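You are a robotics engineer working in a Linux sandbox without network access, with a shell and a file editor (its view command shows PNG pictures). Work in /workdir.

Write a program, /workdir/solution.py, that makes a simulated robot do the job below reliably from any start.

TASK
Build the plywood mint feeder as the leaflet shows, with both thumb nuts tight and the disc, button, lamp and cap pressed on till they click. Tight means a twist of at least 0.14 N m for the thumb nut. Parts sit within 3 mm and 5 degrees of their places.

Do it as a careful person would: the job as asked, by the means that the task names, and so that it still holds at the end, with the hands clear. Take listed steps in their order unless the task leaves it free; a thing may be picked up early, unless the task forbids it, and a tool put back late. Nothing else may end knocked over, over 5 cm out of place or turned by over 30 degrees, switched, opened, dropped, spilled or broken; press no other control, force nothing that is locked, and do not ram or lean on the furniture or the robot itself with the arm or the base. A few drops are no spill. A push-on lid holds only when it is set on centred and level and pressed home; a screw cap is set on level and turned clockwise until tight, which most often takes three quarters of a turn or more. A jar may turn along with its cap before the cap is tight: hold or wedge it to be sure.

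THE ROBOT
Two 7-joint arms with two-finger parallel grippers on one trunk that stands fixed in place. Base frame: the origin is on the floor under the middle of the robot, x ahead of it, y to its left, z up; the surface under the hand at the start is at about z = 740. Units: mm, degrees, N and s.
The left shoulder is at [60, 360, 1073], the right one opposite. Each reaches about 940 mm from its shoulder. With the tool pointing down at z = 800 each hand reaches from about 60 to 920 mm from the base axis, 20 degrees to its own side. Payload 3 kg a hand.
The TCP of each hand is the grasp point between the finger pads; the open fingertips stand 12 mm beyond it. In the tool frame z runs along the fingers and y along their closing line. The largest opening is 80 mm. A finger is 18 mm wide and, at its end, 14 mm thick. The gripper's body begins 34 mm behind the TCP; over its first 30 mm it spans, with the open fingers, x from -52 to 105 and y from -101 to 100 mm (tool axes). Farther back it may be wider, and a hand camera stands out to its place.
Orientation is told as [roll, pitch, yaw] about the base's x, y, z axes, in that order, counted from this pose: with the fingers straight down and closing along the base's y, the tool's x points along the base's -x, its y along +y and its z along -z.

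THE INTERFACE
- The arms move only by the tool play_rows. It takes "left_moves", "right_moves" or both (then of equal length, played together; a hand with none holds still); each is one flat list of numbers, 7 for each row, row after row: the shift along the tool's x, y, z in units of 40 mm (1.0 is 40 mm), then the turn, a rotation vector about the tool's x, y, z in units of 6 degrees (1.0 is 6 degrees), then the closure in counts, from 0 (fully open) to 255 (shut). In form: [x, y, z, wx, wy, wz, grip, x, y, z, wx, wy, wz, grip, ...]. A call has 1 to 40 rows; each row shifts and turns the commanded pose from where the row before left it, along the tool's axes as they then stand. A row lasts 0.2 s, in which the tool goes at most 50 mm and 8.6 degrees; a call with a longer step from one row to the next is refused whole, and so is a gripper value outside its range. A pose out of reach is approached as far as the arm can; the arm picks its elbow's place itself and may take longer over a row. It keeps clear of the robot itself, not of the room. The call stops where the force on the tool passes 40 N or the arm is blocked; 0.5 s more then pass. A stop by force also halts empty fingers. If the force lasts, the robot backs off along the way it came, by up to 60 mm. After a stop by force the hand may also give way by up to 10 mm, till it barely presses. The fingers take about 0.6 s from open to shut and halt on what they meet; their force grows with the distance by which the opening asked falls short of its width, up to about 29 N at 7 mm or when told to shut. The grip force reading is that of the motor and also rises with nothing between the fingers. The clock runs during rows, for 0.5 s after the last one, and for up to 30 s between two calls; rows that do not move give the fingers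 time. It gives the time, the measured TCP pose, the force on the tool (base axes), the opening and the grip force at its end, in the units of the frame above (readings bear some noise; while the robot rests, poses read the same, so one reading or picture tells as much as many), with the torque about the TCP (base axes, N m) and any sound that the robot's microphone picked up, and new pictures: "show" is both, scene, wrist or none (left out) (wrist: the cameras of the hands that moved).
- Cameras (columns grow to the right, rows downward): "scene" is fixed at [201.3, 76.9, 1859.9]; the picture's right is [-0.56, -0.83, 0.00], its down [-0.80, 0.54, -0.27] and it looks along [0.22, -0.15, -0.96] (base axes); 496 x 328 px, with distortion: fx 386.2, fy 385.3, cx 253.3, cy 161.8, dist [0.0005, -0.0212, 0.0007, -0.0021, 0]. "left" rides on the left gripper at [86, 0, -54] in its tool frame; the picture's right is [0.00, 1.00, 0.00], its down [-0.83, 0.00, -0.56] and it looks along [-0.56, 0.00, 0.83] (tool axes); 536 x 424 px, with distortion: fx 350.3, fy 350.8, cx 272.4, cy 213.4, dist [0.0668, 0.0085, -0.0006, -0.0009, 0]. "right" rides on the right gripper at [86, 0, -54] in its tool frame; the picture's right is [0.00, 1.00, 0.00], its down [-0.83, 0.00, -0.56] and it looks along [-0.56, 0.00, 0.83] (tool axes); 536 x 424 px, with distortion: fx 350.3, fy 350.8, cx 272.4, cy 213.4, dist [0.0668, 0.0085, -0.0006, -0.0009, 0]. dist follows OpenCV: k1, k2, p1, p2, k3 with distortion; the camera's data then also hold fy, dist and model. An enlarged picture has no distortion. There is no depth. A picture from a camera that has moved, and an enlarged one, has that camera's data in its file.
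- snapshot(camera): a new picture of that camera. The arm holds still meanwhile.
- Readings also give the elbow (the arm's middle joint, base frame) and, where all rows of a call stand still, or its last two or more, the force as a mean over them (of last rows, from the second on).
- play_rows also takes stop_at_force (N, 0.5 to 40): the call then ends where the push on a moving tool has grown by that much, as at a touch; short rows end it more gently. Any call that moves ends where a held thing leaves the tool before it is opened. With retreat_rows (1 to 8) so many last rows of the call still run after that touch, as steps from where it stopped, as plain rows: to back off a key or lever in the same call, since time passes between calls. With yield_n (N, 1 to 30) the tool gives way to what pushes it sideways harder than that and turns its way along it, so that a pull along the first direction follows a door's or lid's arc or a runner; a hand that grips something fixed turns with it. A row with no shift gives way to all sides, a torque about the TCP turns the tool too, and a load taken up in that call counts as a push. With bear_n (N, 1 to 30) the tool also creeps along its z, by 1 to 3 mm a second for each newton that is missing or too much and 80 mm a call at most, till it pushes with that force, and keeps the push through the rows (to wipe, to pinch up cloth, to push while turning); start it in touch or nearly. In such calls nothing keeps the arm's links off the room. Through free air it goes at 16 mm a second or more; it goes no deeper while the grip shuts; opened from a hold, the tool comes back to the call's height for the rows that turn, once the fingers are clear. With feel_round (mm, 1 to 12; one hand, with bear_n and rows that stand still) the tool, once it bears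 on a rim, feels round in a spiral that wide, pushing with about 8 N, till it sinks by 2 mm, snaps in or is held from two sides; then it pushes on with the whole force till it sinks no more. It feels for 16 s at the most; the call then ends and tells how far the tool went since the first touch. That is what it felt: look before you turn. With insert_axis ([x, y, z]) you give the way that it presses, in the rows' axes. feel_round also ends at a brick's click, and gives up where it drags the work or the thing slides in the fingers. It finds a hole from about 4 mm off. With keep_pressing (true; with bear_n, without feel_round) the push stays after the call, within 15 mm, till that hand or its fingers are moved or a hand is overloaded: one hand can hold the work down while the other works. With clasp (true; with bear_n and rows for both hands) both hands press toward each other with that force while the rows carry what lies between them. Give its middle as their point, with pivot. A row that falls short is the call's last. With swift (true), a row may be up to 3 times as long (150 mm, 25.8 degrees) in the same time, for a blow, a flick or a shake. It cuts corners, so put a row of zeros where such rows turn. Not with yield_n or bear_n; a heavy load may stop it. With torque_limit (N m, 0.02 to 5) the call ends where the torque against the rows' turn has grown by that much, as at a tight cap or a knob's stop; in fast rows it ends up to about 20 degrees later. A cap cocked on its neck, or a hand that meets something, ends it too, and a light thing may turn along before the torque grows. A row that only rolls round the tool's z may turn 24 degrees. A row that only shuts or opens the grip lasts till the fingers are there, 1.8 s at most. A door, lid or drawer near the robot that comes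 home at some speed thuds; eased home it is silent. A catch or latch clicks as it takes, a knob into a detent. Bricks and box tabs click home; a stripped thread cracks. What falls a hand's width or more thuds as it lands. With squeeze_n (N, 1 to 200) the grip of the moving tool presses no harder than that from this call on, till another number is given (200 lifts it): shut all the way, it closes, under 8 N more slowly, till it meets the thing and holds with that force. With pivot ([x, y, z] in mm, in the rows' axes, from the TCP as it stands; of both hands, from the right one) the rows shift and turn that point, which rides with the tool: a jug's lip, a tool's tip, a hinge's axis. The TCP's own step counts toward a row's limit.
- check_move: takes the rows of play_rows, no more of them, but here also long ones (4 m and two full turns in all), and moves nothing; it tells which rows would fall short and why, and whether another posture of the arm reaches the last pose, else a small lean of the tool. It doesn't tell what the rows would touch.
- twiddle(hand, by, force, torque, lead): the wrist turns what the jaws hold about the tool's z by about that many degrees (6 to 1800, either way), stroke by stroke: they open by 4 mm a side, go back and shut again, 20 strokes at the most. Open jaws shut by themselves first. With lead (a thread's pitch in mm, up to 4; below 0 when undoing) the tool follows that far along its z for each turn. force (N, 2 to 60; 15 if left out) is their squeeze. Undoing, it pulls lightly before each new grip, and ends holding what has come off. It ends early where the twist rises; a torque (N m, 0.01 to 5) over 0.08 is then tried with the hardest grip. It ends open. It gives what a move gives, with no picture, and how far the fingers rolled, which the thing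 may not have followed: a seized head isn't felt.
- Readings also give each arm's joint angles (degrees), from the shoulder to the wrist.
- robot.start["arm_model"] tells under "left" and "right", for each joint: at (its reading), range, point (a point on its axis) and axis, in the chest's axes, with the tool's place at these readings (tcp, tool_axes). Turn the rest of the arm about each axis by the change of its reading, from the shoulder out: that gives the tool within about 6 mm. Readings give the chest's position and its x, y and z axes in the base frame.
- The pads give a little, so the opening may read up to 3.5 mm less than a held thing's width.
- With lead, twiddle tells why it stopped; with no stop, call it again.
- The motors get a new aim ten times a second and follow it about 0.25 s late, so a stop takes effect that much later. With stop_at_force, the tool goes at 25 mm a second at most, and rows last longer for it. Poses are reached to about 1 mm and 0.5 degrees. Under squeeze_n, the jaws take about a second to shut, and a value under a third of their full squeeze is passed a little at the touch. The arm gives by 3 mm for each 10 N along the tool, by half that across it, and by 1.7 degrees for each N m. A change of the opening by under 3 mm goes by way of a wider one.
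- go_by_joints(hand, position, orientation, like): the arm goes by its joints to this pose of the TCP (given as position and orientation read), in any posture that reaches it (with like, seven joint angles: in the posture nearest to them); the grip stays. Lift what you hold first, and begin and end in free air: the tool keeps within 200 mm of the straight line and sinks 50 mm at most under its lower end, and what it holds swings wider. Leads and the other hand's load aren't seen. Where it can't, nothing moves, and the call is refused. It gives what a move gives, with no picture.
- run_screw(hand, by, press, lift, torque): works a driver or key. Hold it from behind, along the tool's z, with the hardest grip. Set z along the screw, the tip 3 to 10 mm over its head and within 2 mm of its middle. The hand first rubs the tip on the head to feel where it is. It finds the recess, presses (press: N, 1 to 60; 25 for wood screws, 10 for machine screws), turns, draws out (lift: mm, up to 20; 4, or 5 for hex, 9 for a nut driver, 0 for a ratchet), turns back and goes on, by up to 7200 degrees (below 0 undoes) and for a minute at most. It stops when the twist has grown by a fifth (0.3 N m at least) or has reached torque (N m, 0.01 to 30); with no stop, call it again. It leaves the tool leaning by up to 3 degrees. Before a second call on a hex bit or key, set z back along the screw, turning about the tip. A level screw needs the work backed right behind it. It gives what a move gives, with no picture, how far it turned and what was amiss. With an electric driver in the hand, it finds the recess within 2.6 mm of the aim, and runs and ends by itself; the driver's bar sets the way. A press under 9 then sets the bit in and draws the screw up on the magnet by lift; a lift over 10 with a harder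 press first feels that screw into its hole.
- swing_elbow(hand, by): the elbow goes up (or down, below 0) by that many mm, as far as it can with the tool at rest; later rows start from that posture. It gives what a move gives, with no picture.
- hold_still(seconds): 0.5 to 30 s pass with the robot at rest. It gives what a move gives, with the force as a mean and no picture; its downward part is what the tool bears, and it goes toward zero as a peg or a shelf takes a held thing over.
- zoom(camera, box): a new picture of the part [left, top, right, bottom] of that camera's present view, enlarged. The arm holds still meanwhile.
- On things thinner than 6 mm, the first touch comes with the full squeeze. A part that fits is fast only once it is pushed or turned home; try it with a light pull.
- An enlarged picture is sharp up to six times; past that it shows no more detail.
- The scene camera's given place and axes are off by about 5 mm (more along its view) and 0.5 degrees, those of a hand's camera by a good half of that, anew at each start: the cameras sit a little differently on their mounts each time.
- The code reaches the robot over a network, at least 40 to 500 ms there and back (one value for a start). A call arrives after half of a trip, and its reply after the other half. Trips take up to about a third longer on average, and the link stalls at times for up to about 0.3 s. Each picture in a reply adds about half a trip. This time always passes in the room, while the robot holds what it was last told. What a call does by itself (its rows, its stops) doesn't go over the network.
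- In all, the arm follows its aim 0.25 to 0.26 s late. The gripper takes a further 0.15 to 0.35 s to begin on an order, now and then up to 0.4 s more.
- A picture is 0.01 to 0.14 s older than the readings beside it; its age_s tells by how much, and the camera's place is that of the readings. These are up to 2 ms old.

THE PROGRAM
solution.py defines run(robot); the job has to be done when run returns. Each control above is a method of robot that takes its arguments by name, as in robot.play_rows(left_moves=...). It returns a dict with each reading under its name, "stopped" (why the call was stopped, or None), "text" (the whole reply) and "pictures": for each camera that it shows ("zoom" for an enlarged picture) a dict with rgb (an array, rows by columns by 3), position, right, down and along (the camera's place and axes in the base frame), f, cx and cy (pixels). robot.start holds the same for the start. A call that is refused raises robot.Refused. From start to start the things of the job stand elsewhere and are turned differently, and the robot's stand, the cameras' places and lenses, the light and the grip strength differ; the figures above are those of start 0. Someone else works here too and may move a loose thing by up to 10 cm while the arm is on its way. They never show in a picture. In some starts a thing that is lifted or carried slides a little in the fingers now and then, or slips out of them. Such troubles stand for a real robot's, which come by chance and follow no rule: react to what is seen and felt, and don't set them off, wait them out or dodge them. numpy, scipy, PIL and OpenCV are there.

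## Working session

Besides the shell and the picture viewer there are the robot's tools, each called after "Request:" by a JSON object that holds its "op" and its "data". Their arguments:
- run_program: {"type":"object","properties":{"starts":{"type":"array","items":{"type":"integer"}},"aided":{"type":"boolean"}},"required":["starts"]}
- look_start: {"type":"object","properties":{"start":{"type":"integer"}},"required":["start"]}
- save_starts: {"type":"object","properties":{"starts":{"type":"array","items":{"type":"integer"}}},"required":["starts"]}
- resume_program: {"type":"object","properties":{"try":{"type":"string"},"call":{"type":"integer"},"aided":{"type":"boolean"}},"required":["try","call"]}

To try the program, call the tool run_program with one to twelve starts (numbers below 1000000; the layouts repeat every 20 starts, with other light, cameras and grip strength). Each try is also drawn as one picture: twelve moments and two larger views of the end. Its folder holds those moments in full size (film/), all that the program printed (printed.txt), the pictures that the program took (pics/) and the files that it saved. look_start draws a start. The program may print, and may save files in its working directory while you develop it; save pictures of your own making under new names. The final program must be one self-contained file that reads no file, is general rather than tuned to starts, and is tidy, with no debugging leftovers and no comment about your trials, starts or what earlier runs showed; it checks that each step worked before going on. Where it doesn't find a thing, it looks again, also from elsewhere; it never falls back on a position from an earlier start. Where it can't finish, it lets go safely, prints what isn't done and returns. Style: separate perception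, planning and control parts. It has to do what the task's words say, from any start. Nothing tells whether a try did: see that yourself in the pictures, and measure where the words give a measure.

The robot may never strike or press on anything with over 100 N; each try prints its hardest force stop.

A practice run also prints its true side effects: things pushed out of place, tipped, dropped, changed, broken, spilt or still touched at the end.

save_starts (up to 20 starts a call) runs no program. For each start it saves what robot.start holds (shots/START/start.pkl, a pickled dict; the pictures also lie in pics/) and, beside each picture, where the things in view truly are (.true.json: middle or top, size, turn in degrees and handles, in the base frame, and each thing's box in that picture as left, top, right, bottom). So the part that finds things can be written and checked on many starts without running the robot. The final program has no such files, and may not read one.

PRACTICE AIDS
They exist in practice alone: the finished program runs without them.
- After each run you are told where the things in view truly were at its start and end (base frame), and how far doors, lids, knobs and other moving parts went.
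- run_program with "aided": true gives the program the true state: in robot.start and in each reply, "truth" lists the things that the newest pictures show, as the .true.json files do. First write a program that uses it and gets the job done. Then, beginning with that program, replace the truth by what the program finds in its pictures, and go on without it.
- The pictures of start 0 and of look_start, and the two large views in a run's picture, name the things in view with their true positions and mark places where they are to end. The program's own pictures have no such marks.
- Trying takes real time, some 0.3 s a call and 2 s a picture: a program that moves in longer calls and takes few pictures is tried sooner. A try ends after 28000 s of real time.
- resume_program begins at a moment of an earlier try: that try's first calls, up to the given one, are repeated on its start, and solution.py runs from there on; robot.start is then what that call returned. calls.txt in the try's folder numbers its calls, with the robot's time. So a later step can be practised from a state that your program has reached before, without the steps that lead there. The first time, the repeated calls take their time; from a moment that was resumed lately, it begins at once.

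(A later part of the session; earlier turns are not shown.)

View /workdir/v/a.png

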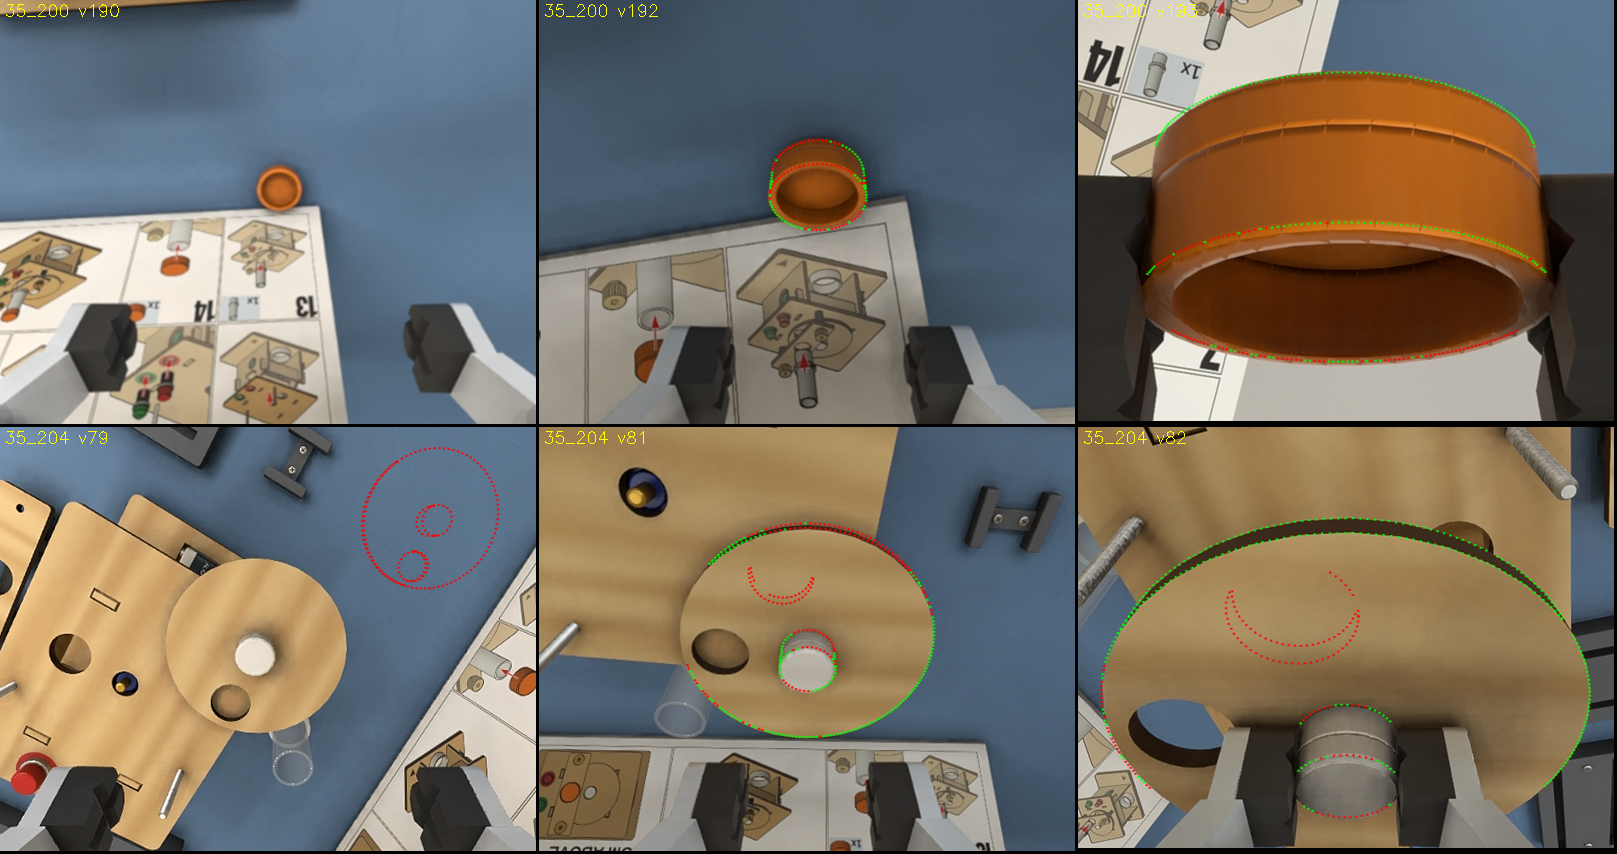

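```bash
cd /workdir && ls && wc -l src/*.py && cat src/h_task.py
```

```text
__pycache__
bak
cal.pkl
colours.pkl
core.py
core0.py
dbg.py
dev.py
drops.py
e1.py
e10.py
e11.py
e12.py
e2.py
e3.py
e4.py
e5.py
e6.py
e7.py
e8.py
e9.py
ed.py
exp0.py
fall.py
ins.py
lg.py
lib0.py
lq.py
meas.py
mk.py
mont.py
ms.py
o1.txt
o2.txt
p1.txt
p2.txt
pics
rg.py
runs
sh.py
shots
sl.py
solution.py
src
start0
stop1.py
stress.py
sv.py
t1.py
t10.py
t11.py
t12.py
t13.py
t14.py
t15.py
t16.py
t17.py
t18.py
t19.py
t2.py
t20.py
t21.py
t22.py
t23.py
t24.py
t25.py
t26.py
t27.py
t28.py
t29.py
t3.py
t30.py
t31.py
t32.py
t33.py
t34.py
t35.py
t36.py
t37.py
t38.py
t39.py
t4.py
t40.py
t41.py
t42.py
t43.py
t44.py
t45.py
t46.py
t47.py
t48.py
t49.py
t5.py
t50.py
t51.py
t52.py
t53.py
t54.py
t55.py
t56.py
t57.py
t58.py
t59.py
t6.py
t60.py
t61.py
t62.py
t63.py
t64.py
t65.py
t66.py
t67.py
t68.py
t69.py
t7.py
t70.py
t71.py
t72.py
t8.py
t9.py
trip.py
v
vw.py
   194 src/a_geometry.py
   274 src/b_models.py
   254 src/c_perception.py
   402 src/d_search.py
   241 src/e_scene.py
   634 src/f_planning.py
   316 src/g_control.py
   406 src/h_task.py
  2721 total


# ======================================================================================
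# The job
# ======================================================================================

TABLE_ABOUT = 740.0
# Stations round a point: the share of the wrist's turn, the camera's distance and the hand's lean.
CALIBRATING = (0.1, 300, 20), (0.4, 220, 5), (0.65, 300, 10), (0.9, 220, 20)
LOCATING = (0.15, 230, 10), (0.5, 230, 20), (0.85, 230, 10)


class Failure(Exception):
    """The job cannot be taken any further."""


class Builder:
    """Takes the steps of the leaflet, and takes up afresh any that goes wrong.

    It keeps in mind the transfers that were spoilt by a mishap, the nuts that are on but still slack,
    the parts that will stay within reach as the feeder grows, and whether it has just found no way on.
    """

    def __init__(self, robot):
        readings = dict(robot.start)
        self.hands = {side: Hand(robot, side, readings) for side in SIGN}
        self.scene = None
        self.spoilt = []
        self.slack = set()
        self.within_reach = set()
        self.puzzled = False

    # Getting about

    @property
    def table(self):
        return self.scene.table.height if self.scene else TABLE_ABOUT

    def roof(self):
        if not self.scene:
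            return Roof([], self.table)
        things = self.scene.without(*(hand.load.part for hand in self.hands.values() if hand.load))
        loose = [part for part in self.scene.loose() if part in things and not (part.kind in RACKED and part.upright)]
        return Roof(things, self.table, None if self.scene.missing() else loose)

    def park(self, *hands):
        for hand in hands:
            if SIGN[hand.side] * hand.tool[1, 3] < 600 or hand.tool[2, 3] < self.table + 250:
                hand.fly(parking(hand.side, self.table), self.roof())

    def give_way_to(self, hand):
        self.park(*(other for other in self.hands.values() if other is not hand))

    def fly(self, hand, goal, gap=80.0):
        self.give_way_to(hand)
        hand.fly(goal, self.roof(), gap)

    # Looking

    def sweep(self, close=False):
        hands = list(self.hands.values())
        return [view for goals in sweep_poses(self.table, close) for view in look_together(hands, goals, self.roof())]

    def best_viewpoint(self, point, distance, hands):
        def effort(choice):
            hand, tool = choice
            strain = posture(tool, hand.side)[2] + crossing(tool, hand.side)
            return norm(untwist(inv(hand.tool) @ tool) * [1, 1, 1, 5, 5, 5]) + 600 * strain

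        roof = self.roof()
        choices = [(hand, tool) for hand in hands
                   for tool in viewpoints(point, distance, hand.side, hand.camera.mount, roof)]
        return min(choices, key=effort, default=(None, None))

    def look_from(self, hand, tool):
        """A view from a pose, or from as near to it as an empty hand gets."""
        with contextlib.suppress(() if hand.load else Setback):
            self.fly(hand, tool)
        return hand.look()

    def closer(self, point, distance=230, hand=None):
        """A view of a point from above, in a list that is empty if no hand can give one."""
        hand, tool = self.best_viewpoint(point, distance, [hand] if hand else self.hands.values())
        return [self.look_from(hand, tool)] if hand else []

    def views_round(self, point, hand, stations):
        """Views of a point, each from a share of the wrist's turn, from a distance and with a lean."""
        views = []
        for share, distance, lean in stations:
            tools = viewpoints(point, distance, hand.side, hand.camera.mount, self.roof(), lean)
            if tools:
                share = 1 - share if hand.side == "left" else share
                views.append(self.look_from(hand, tools[int(share * len(tools))]))
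        return views

    def get_bearings(self):
        """Surveys the table, calibrates the cameras on the base and the deck, and finds all the parts."""
        views = self.sweep()
        for hand in self.hands.values():
            balance(hand.camera, [view for view in views if view.camera is hand.camera])
        self.scene = Scene(Table(views, self.table))
        self.scene.sketch(views)
        base = self.scene.fitted("base")
        if not base:
            raise Failure("the base is not to be seen")
        close = [view for hand in self.hands.values() for view in self.views_round(base.middle, hand, CALIBRATING)]
        calibrate([(thing, view) for thing in (base, *self.scene.of("deck")) for view in views + close
                   if view.inside(view.project(thing.middle), 40)], self.scene.things)
        leaflets = self.scene.of("leaflet")
        self.scene = Scene(Table(views, base.T[2, 3]))
        for leaflet in leaflets:
            fit(leaflet, views, [], (4, 4, 0, 0, 0, 1.5))
            self.scene.things.append(leaflet)
        self.scene.take_stock(views + close[1::4], self.closer)
        if self.scene.missing():
            self.park(*self.hands.values())
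            self.scene.take_stock(views + self.sweep(close=True), self.closer)
        if not self.scene.fitted("base"):
            raise Failure("the base is not to be seen")

    def survey(self, kind):
        """Looks over the whole table again, from nearer by if a part of this kind stays missing."""
        for close in (False, True):
            if kind in self.scene.missing():
                self.find_feeder()
                self.park(*self.hands.values())
                self.scene.take_stock(self.sweep(close), self.closer)

    def find_feeder(self, hand=None):
        """Looks for the feeder from ever farther off."""
        for distance in (330, 430):
            if self.scene.seek_feeder(self.closer(self.scene.reference.middle, distance, hand)):
                return
        raise Failure("the feeder is not to be seen")

    def seek(self, part, near):
        """Looks for a part that has fallen or been moved: near a point, over its seat and all over the table."""
        scene = self.scene
        self.within_reach.discard(part)
        wide = self.closer(near, 400)
        places = scene.glimpse(part, wide, near) + [Thing(part.kind, T).middle for T in scene.over_seat(part)[:1]]
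        if any(self.look_round(part, place) for place in places):
            return
        others = scene.of(part.kind)
        scene.things.remove(part)
        self.survey(part.kind)
        for found in set(scene.of(part.kind)) - set(others):
            self.look_round(found, found.middle)
        if part.kind in scene.missing():
            wide += self.closer(scene.reference.middle, 330)
            if any(self.look_round(part, place, LENIENT) for place in scene.oddities(part, wide, near)):
                scene.things.append(part)

    def look_round(self, part, point, leniency=0.0):
        """Finds how a part lies near a point, from three sides; tells whether it is there."""
        hand, _ = self.best_viewpoint(point, 230, self.hands.values())
        views = self.views_round(point, hand, LOCATING) if hand else []
        for view in views[:1]:
            self.scene.sight_feeder(view, 0.7)
        return len(views) > 1 and self.scene.locate(part, views, point, leniency)

    # Handling

    def can_follow(self, way, handing_over=False):
        hand = self.hands[way.side]
        if way.before and not self.can_follow(way.before, True):
            return False
        self.park(*(self.hands.values() if way.before or handing_over else ()))
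        self.give_way_to(hand)
        return hand.can_follow(rehearsal(hand.aim, way, self.roof(), handing_over))

    def feasible(self, ways):
        """The best of some transfers that the arms can follow; those like earlier mishaps come last."""
        for _ in range(8 if ways else 0):
            way = min(ways[:400], key=lambda way: way.cost + 4 * sum(map(way.resembles, self.spoilt)))
            if self.can_follow(way):
                return way
            self.spoilt += [way, way.before] if way.before else [way]
        return None

    def take(self, way):
        """Checks a part's place from above and picks it up; returns the hand that holds it."""
        hand, part = self.hands[way.side], way.part
        if way.before:
            return self.hand_over(self.take(way.before), hand, way)
        self.spoilt.append(way)
        self.fly(hand, shifted(way.taken, HOVER * UP), way.gap)
        self.spoilt.pop()
        if not self.scene.sight(part, hand.look(), 110):
            self.seek(part, part.middle)
            raise Setback(f"the {part.kind} is not where it was")
        off = untwist(inv(way.taken) @ part.T @ way.grip.T)
        if norm(off[:3]) > 4 or norm(off[3:]) > 6:
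            raise Setback(f"the {part.kind} does not lie as it was first seen")
        self.spoilt.append(way)
        self.puzzled = False
        try:
            hand.grasp(part, way.grip, self.table)
        except Obstruction:
            self.scene.mark_bumps(hand.tool, hand.width)
            raise
        return hand

    def hand_over(self, giver, taker, way):
        self.spoilt.append(way)
        self.hover(giver, giver.load.origin, 0)
        self.fly(giver, way.before.goal @ inv(giver.load.T))
        taker.fly(way.taken @ pose(z=-APART), self.roof(), way.gap)
        taker.take_over(giver, way.grip)
        return taker

    def hover(self, hand, goal, entry, doubtful=False):
        """Holds the load above a goal and measures how it sits in the hand."""
        load = hand.load
        self.fly(hand, shifted(goal @ inv(load.T), max(55, entry + 20) * UP))
        view = hand.look(apply(hand.tool, load.cloud))
        if self.scene.sight_held(load.part, view, doubtful) < PLAUSIBLE:
            raise Setback(f"the {load.part.kind} does not show in the hand as it should")
        load.T = inv(view.tool) @ load.part.T

    def set_down(self, hand, goal, by_sight=True):
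        part = hand.load.part
        if by_sight:
            self.hover(hand, goal, 0)
        else:
            self.fly(hand, shifted(goal @ inv(hand.load.T), HOVER * UP))
        hand.insert(goal, 12, (6,))
        hand.release()
        part.T = goal

    def relocate(self, way):
        self.set_down(self.take(way), way.goal)
        way.part.T = pose(*way.goal[:2, 3], self.table, yaw_of(way.goal))
        self.spoilt.remove(way)

    def seat(self, hand, step, turn):
        """Puts the load in its place on the feeder."""
        scene = self.scene
        for attempt in range(4):
            self.hover(hand, scene.goal(step, turn), step.entry, attempt > 0)
            if not scene.sight_feeder(hand.look(), SURE):
                self.find_feeder(hand)
                self.hover(hand, scene.goal(step, turn), step.entry)
                scene.sight_feeder(hand.look(), PLAUSIBLE)
            thread = THREAD * (step.end == "screw")
            goal = shifted(scene.goal(step, turn), thread * UP)
            if hand.insert(goal, step.entry - thread, step.pushes, step.end == "click", step.ledge):
                return
            hand.rise(step.entry + 5, stop_at_force=12)
            if step.kind == "brace" and not scene.fitted("brace"):
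                self.check_walls(hand)
        raise Setback(f"the {step.kind} does not go home")

    def check_walls(self, hand):
        """Takes up a wall afresh that a brace has drawn out of the base."""
        view = hand.look()
        for wall in self.scene.of("wall"):
            if not self.in_place(wall, view):
                self.let_go(hand)
                self.confirm(wall, hand)
                raise Setback("the walls had to be looked at")

    def confirm(self, part, hand):
        """Takes a closer look at a part that has been fitted, and looks for it if it is not in its place."""
        if not any(self.in_place(part, view) for view in self.closer(part.middle, 200, hand)):
            del self.scene.seats[part]
            self.seek(part, part.middle)
            raise Setback(f"the {part.kind} does not show in its place")

    def assemble(self, way, step):
        """Takes a part, fits it, lets it go and checks that it shows in its place."""
        scene, part = self.scene, way.part
        turn = yaw_of(inv(scene.goal(step)) @ way.goal)
        hand = self.take(way)
        self.seat(hand, step, turn)
        part.T = scene.goal(step, turn)
        scene.seats[part] = step.seat @ pose(yaw=turn)
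        if step.end == "screw":
            self.slack.add(part)
            if hand.screw(part.T):
                self.slack.remove(part)
        hand.release()
        if not self.in_place(part, hand.look()):
            if step.end == "rest":
                self.confirm(part, hand)
            elif not any(self.in_place(part, view) for view in self.closer(part.middle, 200, hand)):
                print(f"The {part.kind} went home by sound and touch, but does not show clearly in its place.")
        self.spoilt.clear()
        scene.forget_bumps()

    def in_place(self, part, view):
        self.scene.sight_feeder(view, SURE)
        return self.scene.sight_fitted(part, view)

    def let_go(self, hand):
        """Frees a hand: a loose part goes back to where it came from, or else down onto what is below."""
        load = hand.load
        if hand.holding and load.part not in self.scene.seats:
            try:
                return self.set_down(hand, load.origin)
            except Setback:
                with contextlib.suppress(Setback):
                    if hand.holding:
                        hand.rise(self.table - hand.tool[2, 3], stop_at_force=4)
        fallen = load and not (hand.holding and load.part in self.scene.seats)
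        if load or hand.closure:
            hand.load = load if hand.holding else None
            hand.release()
        if fallen:
            self.scene.seats.pop(load.part, None)
            back = load.origin[:3, 3] - hand.tool[:3, 3]
            near = hand.tool[:3, 3] + unit(back) * min(norm(back) / 2, 110)
            self.seek(load.part, np.r_[near[:2], self.table + 20])

    # Choosing what to do

    def look_ahead(self, step):
        """Moves any part that the growing feeder would put out of the hand's reach."""
        for later in {later.kind: later for later in STEPS[STEPS.index(step) + 1:]}.values():
            for part in set(self.scene.loose(later.kind)) - self.within_reach:
                room = room_later(self.scene, part, later)
                ways = relocations(self.scene, part, later, self.scene.things) if room < AMPLE else []
                way = self.feasible([way for way in ways if way.room > room + 0.5])
                if way:
                    self.relocate(way)
                if room >= AMPLE:
                    self.within_reach.add(part)

    def make_way(self, parts, step):
        """Stands a part up, or moves what is in its way, or moves it to where another grip is possible.

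        If none of these can be done, it takes one more look at the part before it gives up.
        """
        scene = self.scene
        for part in parts:
            standing_up = not part.upright and relocations(scene, part, step, scene.things)
            others = [] if standing_up else blockers(scene, part, step)
            for moved in (*others, part):
                due = step if moved is part else next(later for later in STEPS if later.kind == moved.kind)
                way = self.feasible(relocations(scene, moved, due, scene.things))
                if way:
                    return self.relocate(way)
            way = not (part.upright and part.kind in RACKED) and self.feasible(shiftings(scene, part, step))
            if way:
                self.set_down(self.take(way), way.goal, by_sight=False)
                return self.seek(part, part.middle)
        if self.puzzled:
            raise Failure(f"no grip brings the {step.kind} to its place")
        for part in parts:
            self.seek(part, part.middle)
        self.puzzled = True

    def attempt(self, step):
        """Takes one step, or one move towards it."""
        scene = self.scene
        self.look_ahead(step)
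        if not scene.loose(step.kind):
            self.survey(step.kind)
        parts = scene.loose(step.kind)
        if not parts:
            raise Failure(f"the {step.kind} is not to be found")
        ways = [way for part in parts for way in seatings(scene, part, step, scene.things)]
        way = self.feasible(sorted(ways, key=lambda way: way.cost))
        if way:
            self.assemble(way, step)
        elif scene.of("bump"):
            scene.forget_bumps()
        else:
            self.make_way(parts, step)

    def build(self):
        """Goes on with the step that is due till none is left."""
        attempts, troubled = collections.Counter(), False
        while step := self.scene.due:
            attempts[step] += 1
            if attempts[step] > 12:
                raise Failure(f"the {step.kind} could not be fitted")
            try:
                for hand in self.hands.values() if troubled else ():
                    self.let_go(hand)
                troubled = False
                self.attempt(self.scene.due)
            except Setback as setback:
                print(f"Taking up the {step.kind} again: {setback}.")
                troubled = True

    def withdraw(self):
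        """Frees both hands and takes them clear."""
        for hand in self.hands.values():
            try:
                self.let_go(hand)
                self.park(hand)
            except (Setback, Failure) as trouble:
                print(f"While withdrawing: {trouble}.")


def run(robot):
    builder = Builder(robot)
    try:
        builder.get_bearings()
        builder.build()
        print("The feeder is put together, but a thumb nut is not tight." if builder.slack else "The feeder is built.")
    except (Failure, Setback, robot.Refused) as trouble:
        left = builder.scene.steps_left() if builder.scene else STEPS
        print(f"Stopped: {trouble}.  Not done: {', '.join(step.kind for step in left)}.")
    builder.withdraw()
```

```bash
cd /workdir && cat src/e_scene.py
```

```text
# ======================================================================================
# Perception: what is known of the table
# ======================================================================================

SURE = 0.5
PLAUSIBLE = 0.28
LENIENT = 0.8


class Scene:
    """The fixtures, the loose parts and the feeder as far as it is built."""

    def __init__(self, table):
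        self.table = table
        self.things = []
        self.seats = {}
        self.stood = set()

    def of(self, kind):
        return [thing for thing in self.things if thing.kind == kind]

    def without(self, *things):
        return [thing for thing in self.things if thing not in things]

    def loose(self, kind=None):
        kinds = [kind] if kind else [step.kind for step in STEPS]
        return [thing for thing in self.without(*self.seats) if thing.kind in kinds]

    def fitted(self, kind):
        return next((part for part in self.seats if part.kind == kind), None)

    def missing(self):
        return [kind for kind, count in KIT.items() if len(self.of(kind)) < count]

    @property
    def due(self):
        """The first step of the leaflet whose seat is empty, or None once the feeder is built."""
        return next(iter(self.steps_left()), None)

    def steps_left(self):
        return [step for step in STEPS if all(norm((T - step.seat)[:3, 3]) > 0.1 for T in self.seats.values())]

    @property
    def reference(self):
        """The part of the feeder that shows best from above."""
        return self.fitted("deck") or self.fitted("base")

    def goal(self, step, turn=0):
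        """Where the part of a step belongs; its mate locates it once that is fitted."""
        mate = self.fitted(step.mate) or self.reference
        return mate.T @ inv(self.seats[mate]) @ step.seat @ pose(yaw=turn)

    def level(self, part, T):
        """A fitted part's pose with the height and the level that its seat gives it."""
        return pose(*T[:2, 3], self.table.height + self.seats[part][2, 3], yaw_of(T))

    def move_feeder(self, T):
        change = T @ inv(self.reference.T)
        for part in self.seats:
            part.T = change @ part.T

    def sight_feeder(self, view, least):
        """Corrects the feeder's pose, and that of each part that locates another, if it shows well enough."""
        parts = [self.reference]
        if self.fitted("plate") and not self.fitted("servo"):
            parts += [part for part in self.seats if part.kind in ("wall", "brace", "plate")]
        seen = joined(parts)
        seen.T = self.level(self.reference, seen.T)
        if fit(seen, [view], self.without(*parts), (1.5, 1.5, 0.3, 0, 0, 1)) < least:
            return False
        self.move_feeder(seen.T)
        for kind in {step.mate for step in STEPS if not self.fitted(step.kind)} - {"base", "deck"}:
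            mate = self.fitted(kind)
            seen = mate and Thing(kind, mate.T)
            if mate and fit(seen, [view], self.without(mate), (0.6, 0.6, 0, 0, 0, 0.4)) > SURE:
                mate.T = seen.T
        return True

    def seek_feeder(self, views):
        """Finds the feeder again after it has been moved."""
        if any(self.sight_feeder(view, 0.7) for view in views):
            return True
        old, world = self.reference.T, self.without(*self.seats)
        evidence = [Evidence(view, world, self.table) for view in views]
        height = self.level(self.reference, old)[2, 3]
        found = find(self.reference.kind, evidence, world, self.table, old[:2, 3], 160, height)
        if not found.gain > 0:
            return False
        self.move_feeder(found.thing.T @ pose(yaw=180 * (abs(yaw_of(inv(old) @ found.thing.T)) > 90)))
        if any(self.sight_feeder(view, SURE) for view in views):
            return True
        self.move_feeder(old)
        return False

    def sight(self, part, view, reach):
        """Corrects a loose part's pose if it shows where it was, or within some reach of there."""
        world = self.without(part)
        evidence = [Evidence(view, world, self.table)]
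        best = Finding(Thing(part.kind, part.T)).refine(evidence, world, self.table)
        if best.edges < SURE:
            other = find(part.kind, evidence, world, self.table, part.middle, reach)
            best = other if other.merit > 1.3 * best.merit else best
        if best.edges < SURE and best.match < PLAUSIBLE:
            return False
        part.T = best.thing.T
        return True

    def over_seat(self, part):
        """Poses at which a part that is due might have come to rest if it fell over its seat."""
        step = self.due
        shifts = itertools.product((0, 12, 12j, -12, -12j), np.linspace(2, step.entry + 3, 2 + step.entry // 15))
        return [shifted(self.goal(step), (aside.real, aside.imag, z)) for aside, z in shifts if part.kind == step.kind]

    def locate(self, part, views, near, leniency):
        """Looks for a part that may lie in any way, in views from several sides; tells whether it is found."""
        world = self.without(part)
        evidence = [Evidence(view, world, self.table, leniency) for view in views]
        guesses = [T for T in self.over_seat(part) if norm(T[:2, 3] - near[:2]) < 60]
        found = find_fallen(part.kind, evidence, world, self.table, near, 60, guesses)
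        sure = found.match > (SURE if leniency else PLAUSIBLE)
        if sure:
            part.T = found.thing.T
            self.count_if_seated(part)
        return sure

    def count_if_seated(self, part):
        """Counts a part that is due as fitted if it has dropped into a seat in which it only has to rest."""
        step = self.due
        if step and step.kind == part.kind and step.end == "rest":
            turn = min(step.turns, key=lambda turn: abs(yaw_of(inv(self.goal(step, turn)) @ part.T)))
            seated = Thing(part.kind, self.goal(step, turn))
            off = part.middle - seated.middle
            if norm(off[:2]) < 2 and abs(off[2]) < 1.2 and angle_between(part, seated) < 3:
                part.T, self.seats[part] = seated.T, step.seat @ pose(yaw=turn)

    def glimpse(self, part, views, near):
        """About where a part shows plainly in these views, in a list that is empty if it does not."""
        world = self.without(part)
        found = find(part.kind, [Evidence(view, world, self.table) for view in views], world, self.table, near, 300)
        return [found.thing.middle] if found.match > PLAUSIBLE / 2 else []

    def oddities(self, part, views, near):
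        """A few places at which these views show something unexplained that might be a part."""
        world, places = self.without(part), []
        evidence = [Evidence(view, world, self.table, LENIENT) for view in views]
        for thing in rough_poses(part.kind, evidence, world, self.table, near, 400):
            if all(norm((thing.middle - place)[:2]) > 50 for place in places):
                places.append(thing.middle)
        return places[:3]

    def sight_held(self, part, view, doubtful):
        """Corrects the pose of a part in the hand, which may have slid, and tells how well it shows."""
        best, expected = 0.0, part.T
        for slid, spread in ((0, (1.2, 0.4, 0.15, 0.5, 0.6, 1)), (2, (1.2, 0.4, 4, 0.5, 3, 1)),
                             (10, (1.2, 0.4, 3, 0.5, 3, 1)), (0, (4, 0.5, 5, 1.5, 8, 3))):
            if best < (0.9 if doubtful or slid == 10 and part.T[2, 3] < expected[2, 3] - 4 else 0.78):
                seen = Thing(part.kind, shifted(expected, -slid * UP))
                quality = fit(seen, [view], self.without(part), spread, view.tool)
                if quality > best + (0.03 if slid == 10 and part.T[2, 3] < expected[2, 3] - 4 else 0.1):
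                    best, part.T = quality, seen.T
        return best

    def sight_fitted(self, part, view):
        """Whether a part that has just been fitted shows within the tolerance of its place."""
        seen = Thing(part.kind, part.T)
        quality = fit(seen, [view], self.without(part), (1, 1, 1, 1, 1, 1))
        off = untwist(inv(part.T) @ seen.T)
        part.T = self.level(part, seen.T if quality > SURE else part.T)
        return quality > 0.4 and norm(off[:3]) < 3 and norm(off[3:]) < 4

    def mark_bumps(self, tool, width):
        """Notes that something unknown lies under one of the fingertips."""
        self.things += [Thing("bump", tool @ pose(0, sign * (width / 2 + 7), 12)) for sign in (-1, 1)]

    def forget_bumps(self):
        self.things = self.without(*self.of("bump"))

    def sketch(self, views):
        """Finds the largest things roughly, as far as cameras allow that are not yet calibrated."""
        evidence = [Evidence(view, [], self.table) for view in views]
        for kind in ("leaflet", "base", "deck"):
            found = find(kind, evidence, self.things, self.table)
            if found.gain > 0:
                self.add(found.thing, evidence)

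    def take_stock(self, views, closer):
        """Checks the loose parts against new views and looks for all that is missing.

        For a doubtful finding it asks closer(point) for one more view.
        """
        before = self.loose()
        self.things = self.without(*before)
        evidence = [Evidence(view, self.things, self.table) for view in views]
        for part in sorted(before, key=lambda part: -part.bulk):
            if Finding(part).refine(evidence, self.things, self.table).match > PLAUSIBLE:
                self.add(part, evidence)
        for kind, count in KIT.items():
            for _ in range(count - len(self.of(kind))):
                found = find(kind, evidence, self.things, self.table)
                looked = []
                while kind not in FURNITURE and 0 < found.match < SURE and len(looked) < 3:
                    if any(norm(found.thing.middle - point) < 30 for point in looked):
                        break
                    looked.append(found.thing.middle)
                    evidence += [Evidence(view, self.things, self.table) for view in closer(looked[-1])]
                    found = find(kind, evidence, self.things, self.table)
                if found.match > PLAUSIBLE:
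                    self.add(found.thing, evidence)

    def add(self, thing, evidence):
        """Takes in a thing together with the stand that goes with it."""
        self.things.append(thing)
        if thing.kind == "base":
            self.seats[thing] = np.eye(4)
        for e in evidence:
            e.add(thing)
        if thing.kind in STANDS and thing.kind not in self.stood:
            for stand in self.stands(thing, evidence):
                self.add(stand, evidence)

    def stands(self, part, evidence):
        """The rack or riser that goes with a part, in a list that is empty if that is not known yet."""
        name, turn = RISERS.get(part.kind, (part.kind + " rack", 0))
        height = self.table.height
        raised = [other for other in self.of(part.kind) if abs(other.T[2, 3] - height - STANDS[part.kind]) < 2]
        if name in FURNITURE:
            self.stood.add(part.kind)
            found = find(name, evidence, self.things, self.table, part.middle, 30 if raised else np.inf)
            if found.match > PLAUSIBLE:
                return [found.thing]
        if len(raised) < KIT[part.kind]:
            return []
        self.stood.add(part.kind)
        stand = Thing(name, pose(*np.mean([other.T[:2, 3] for other in raised], 0), height, yaw_of(part.T) + turn))
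        if part.kind not in RISERS:
            Finding(stand).refine(evidence, self.things, self.table)
            for other in raised:
                Finding(other).refine(evidence, [stand, *self.without(other)], self.table)
        return [stand]
```

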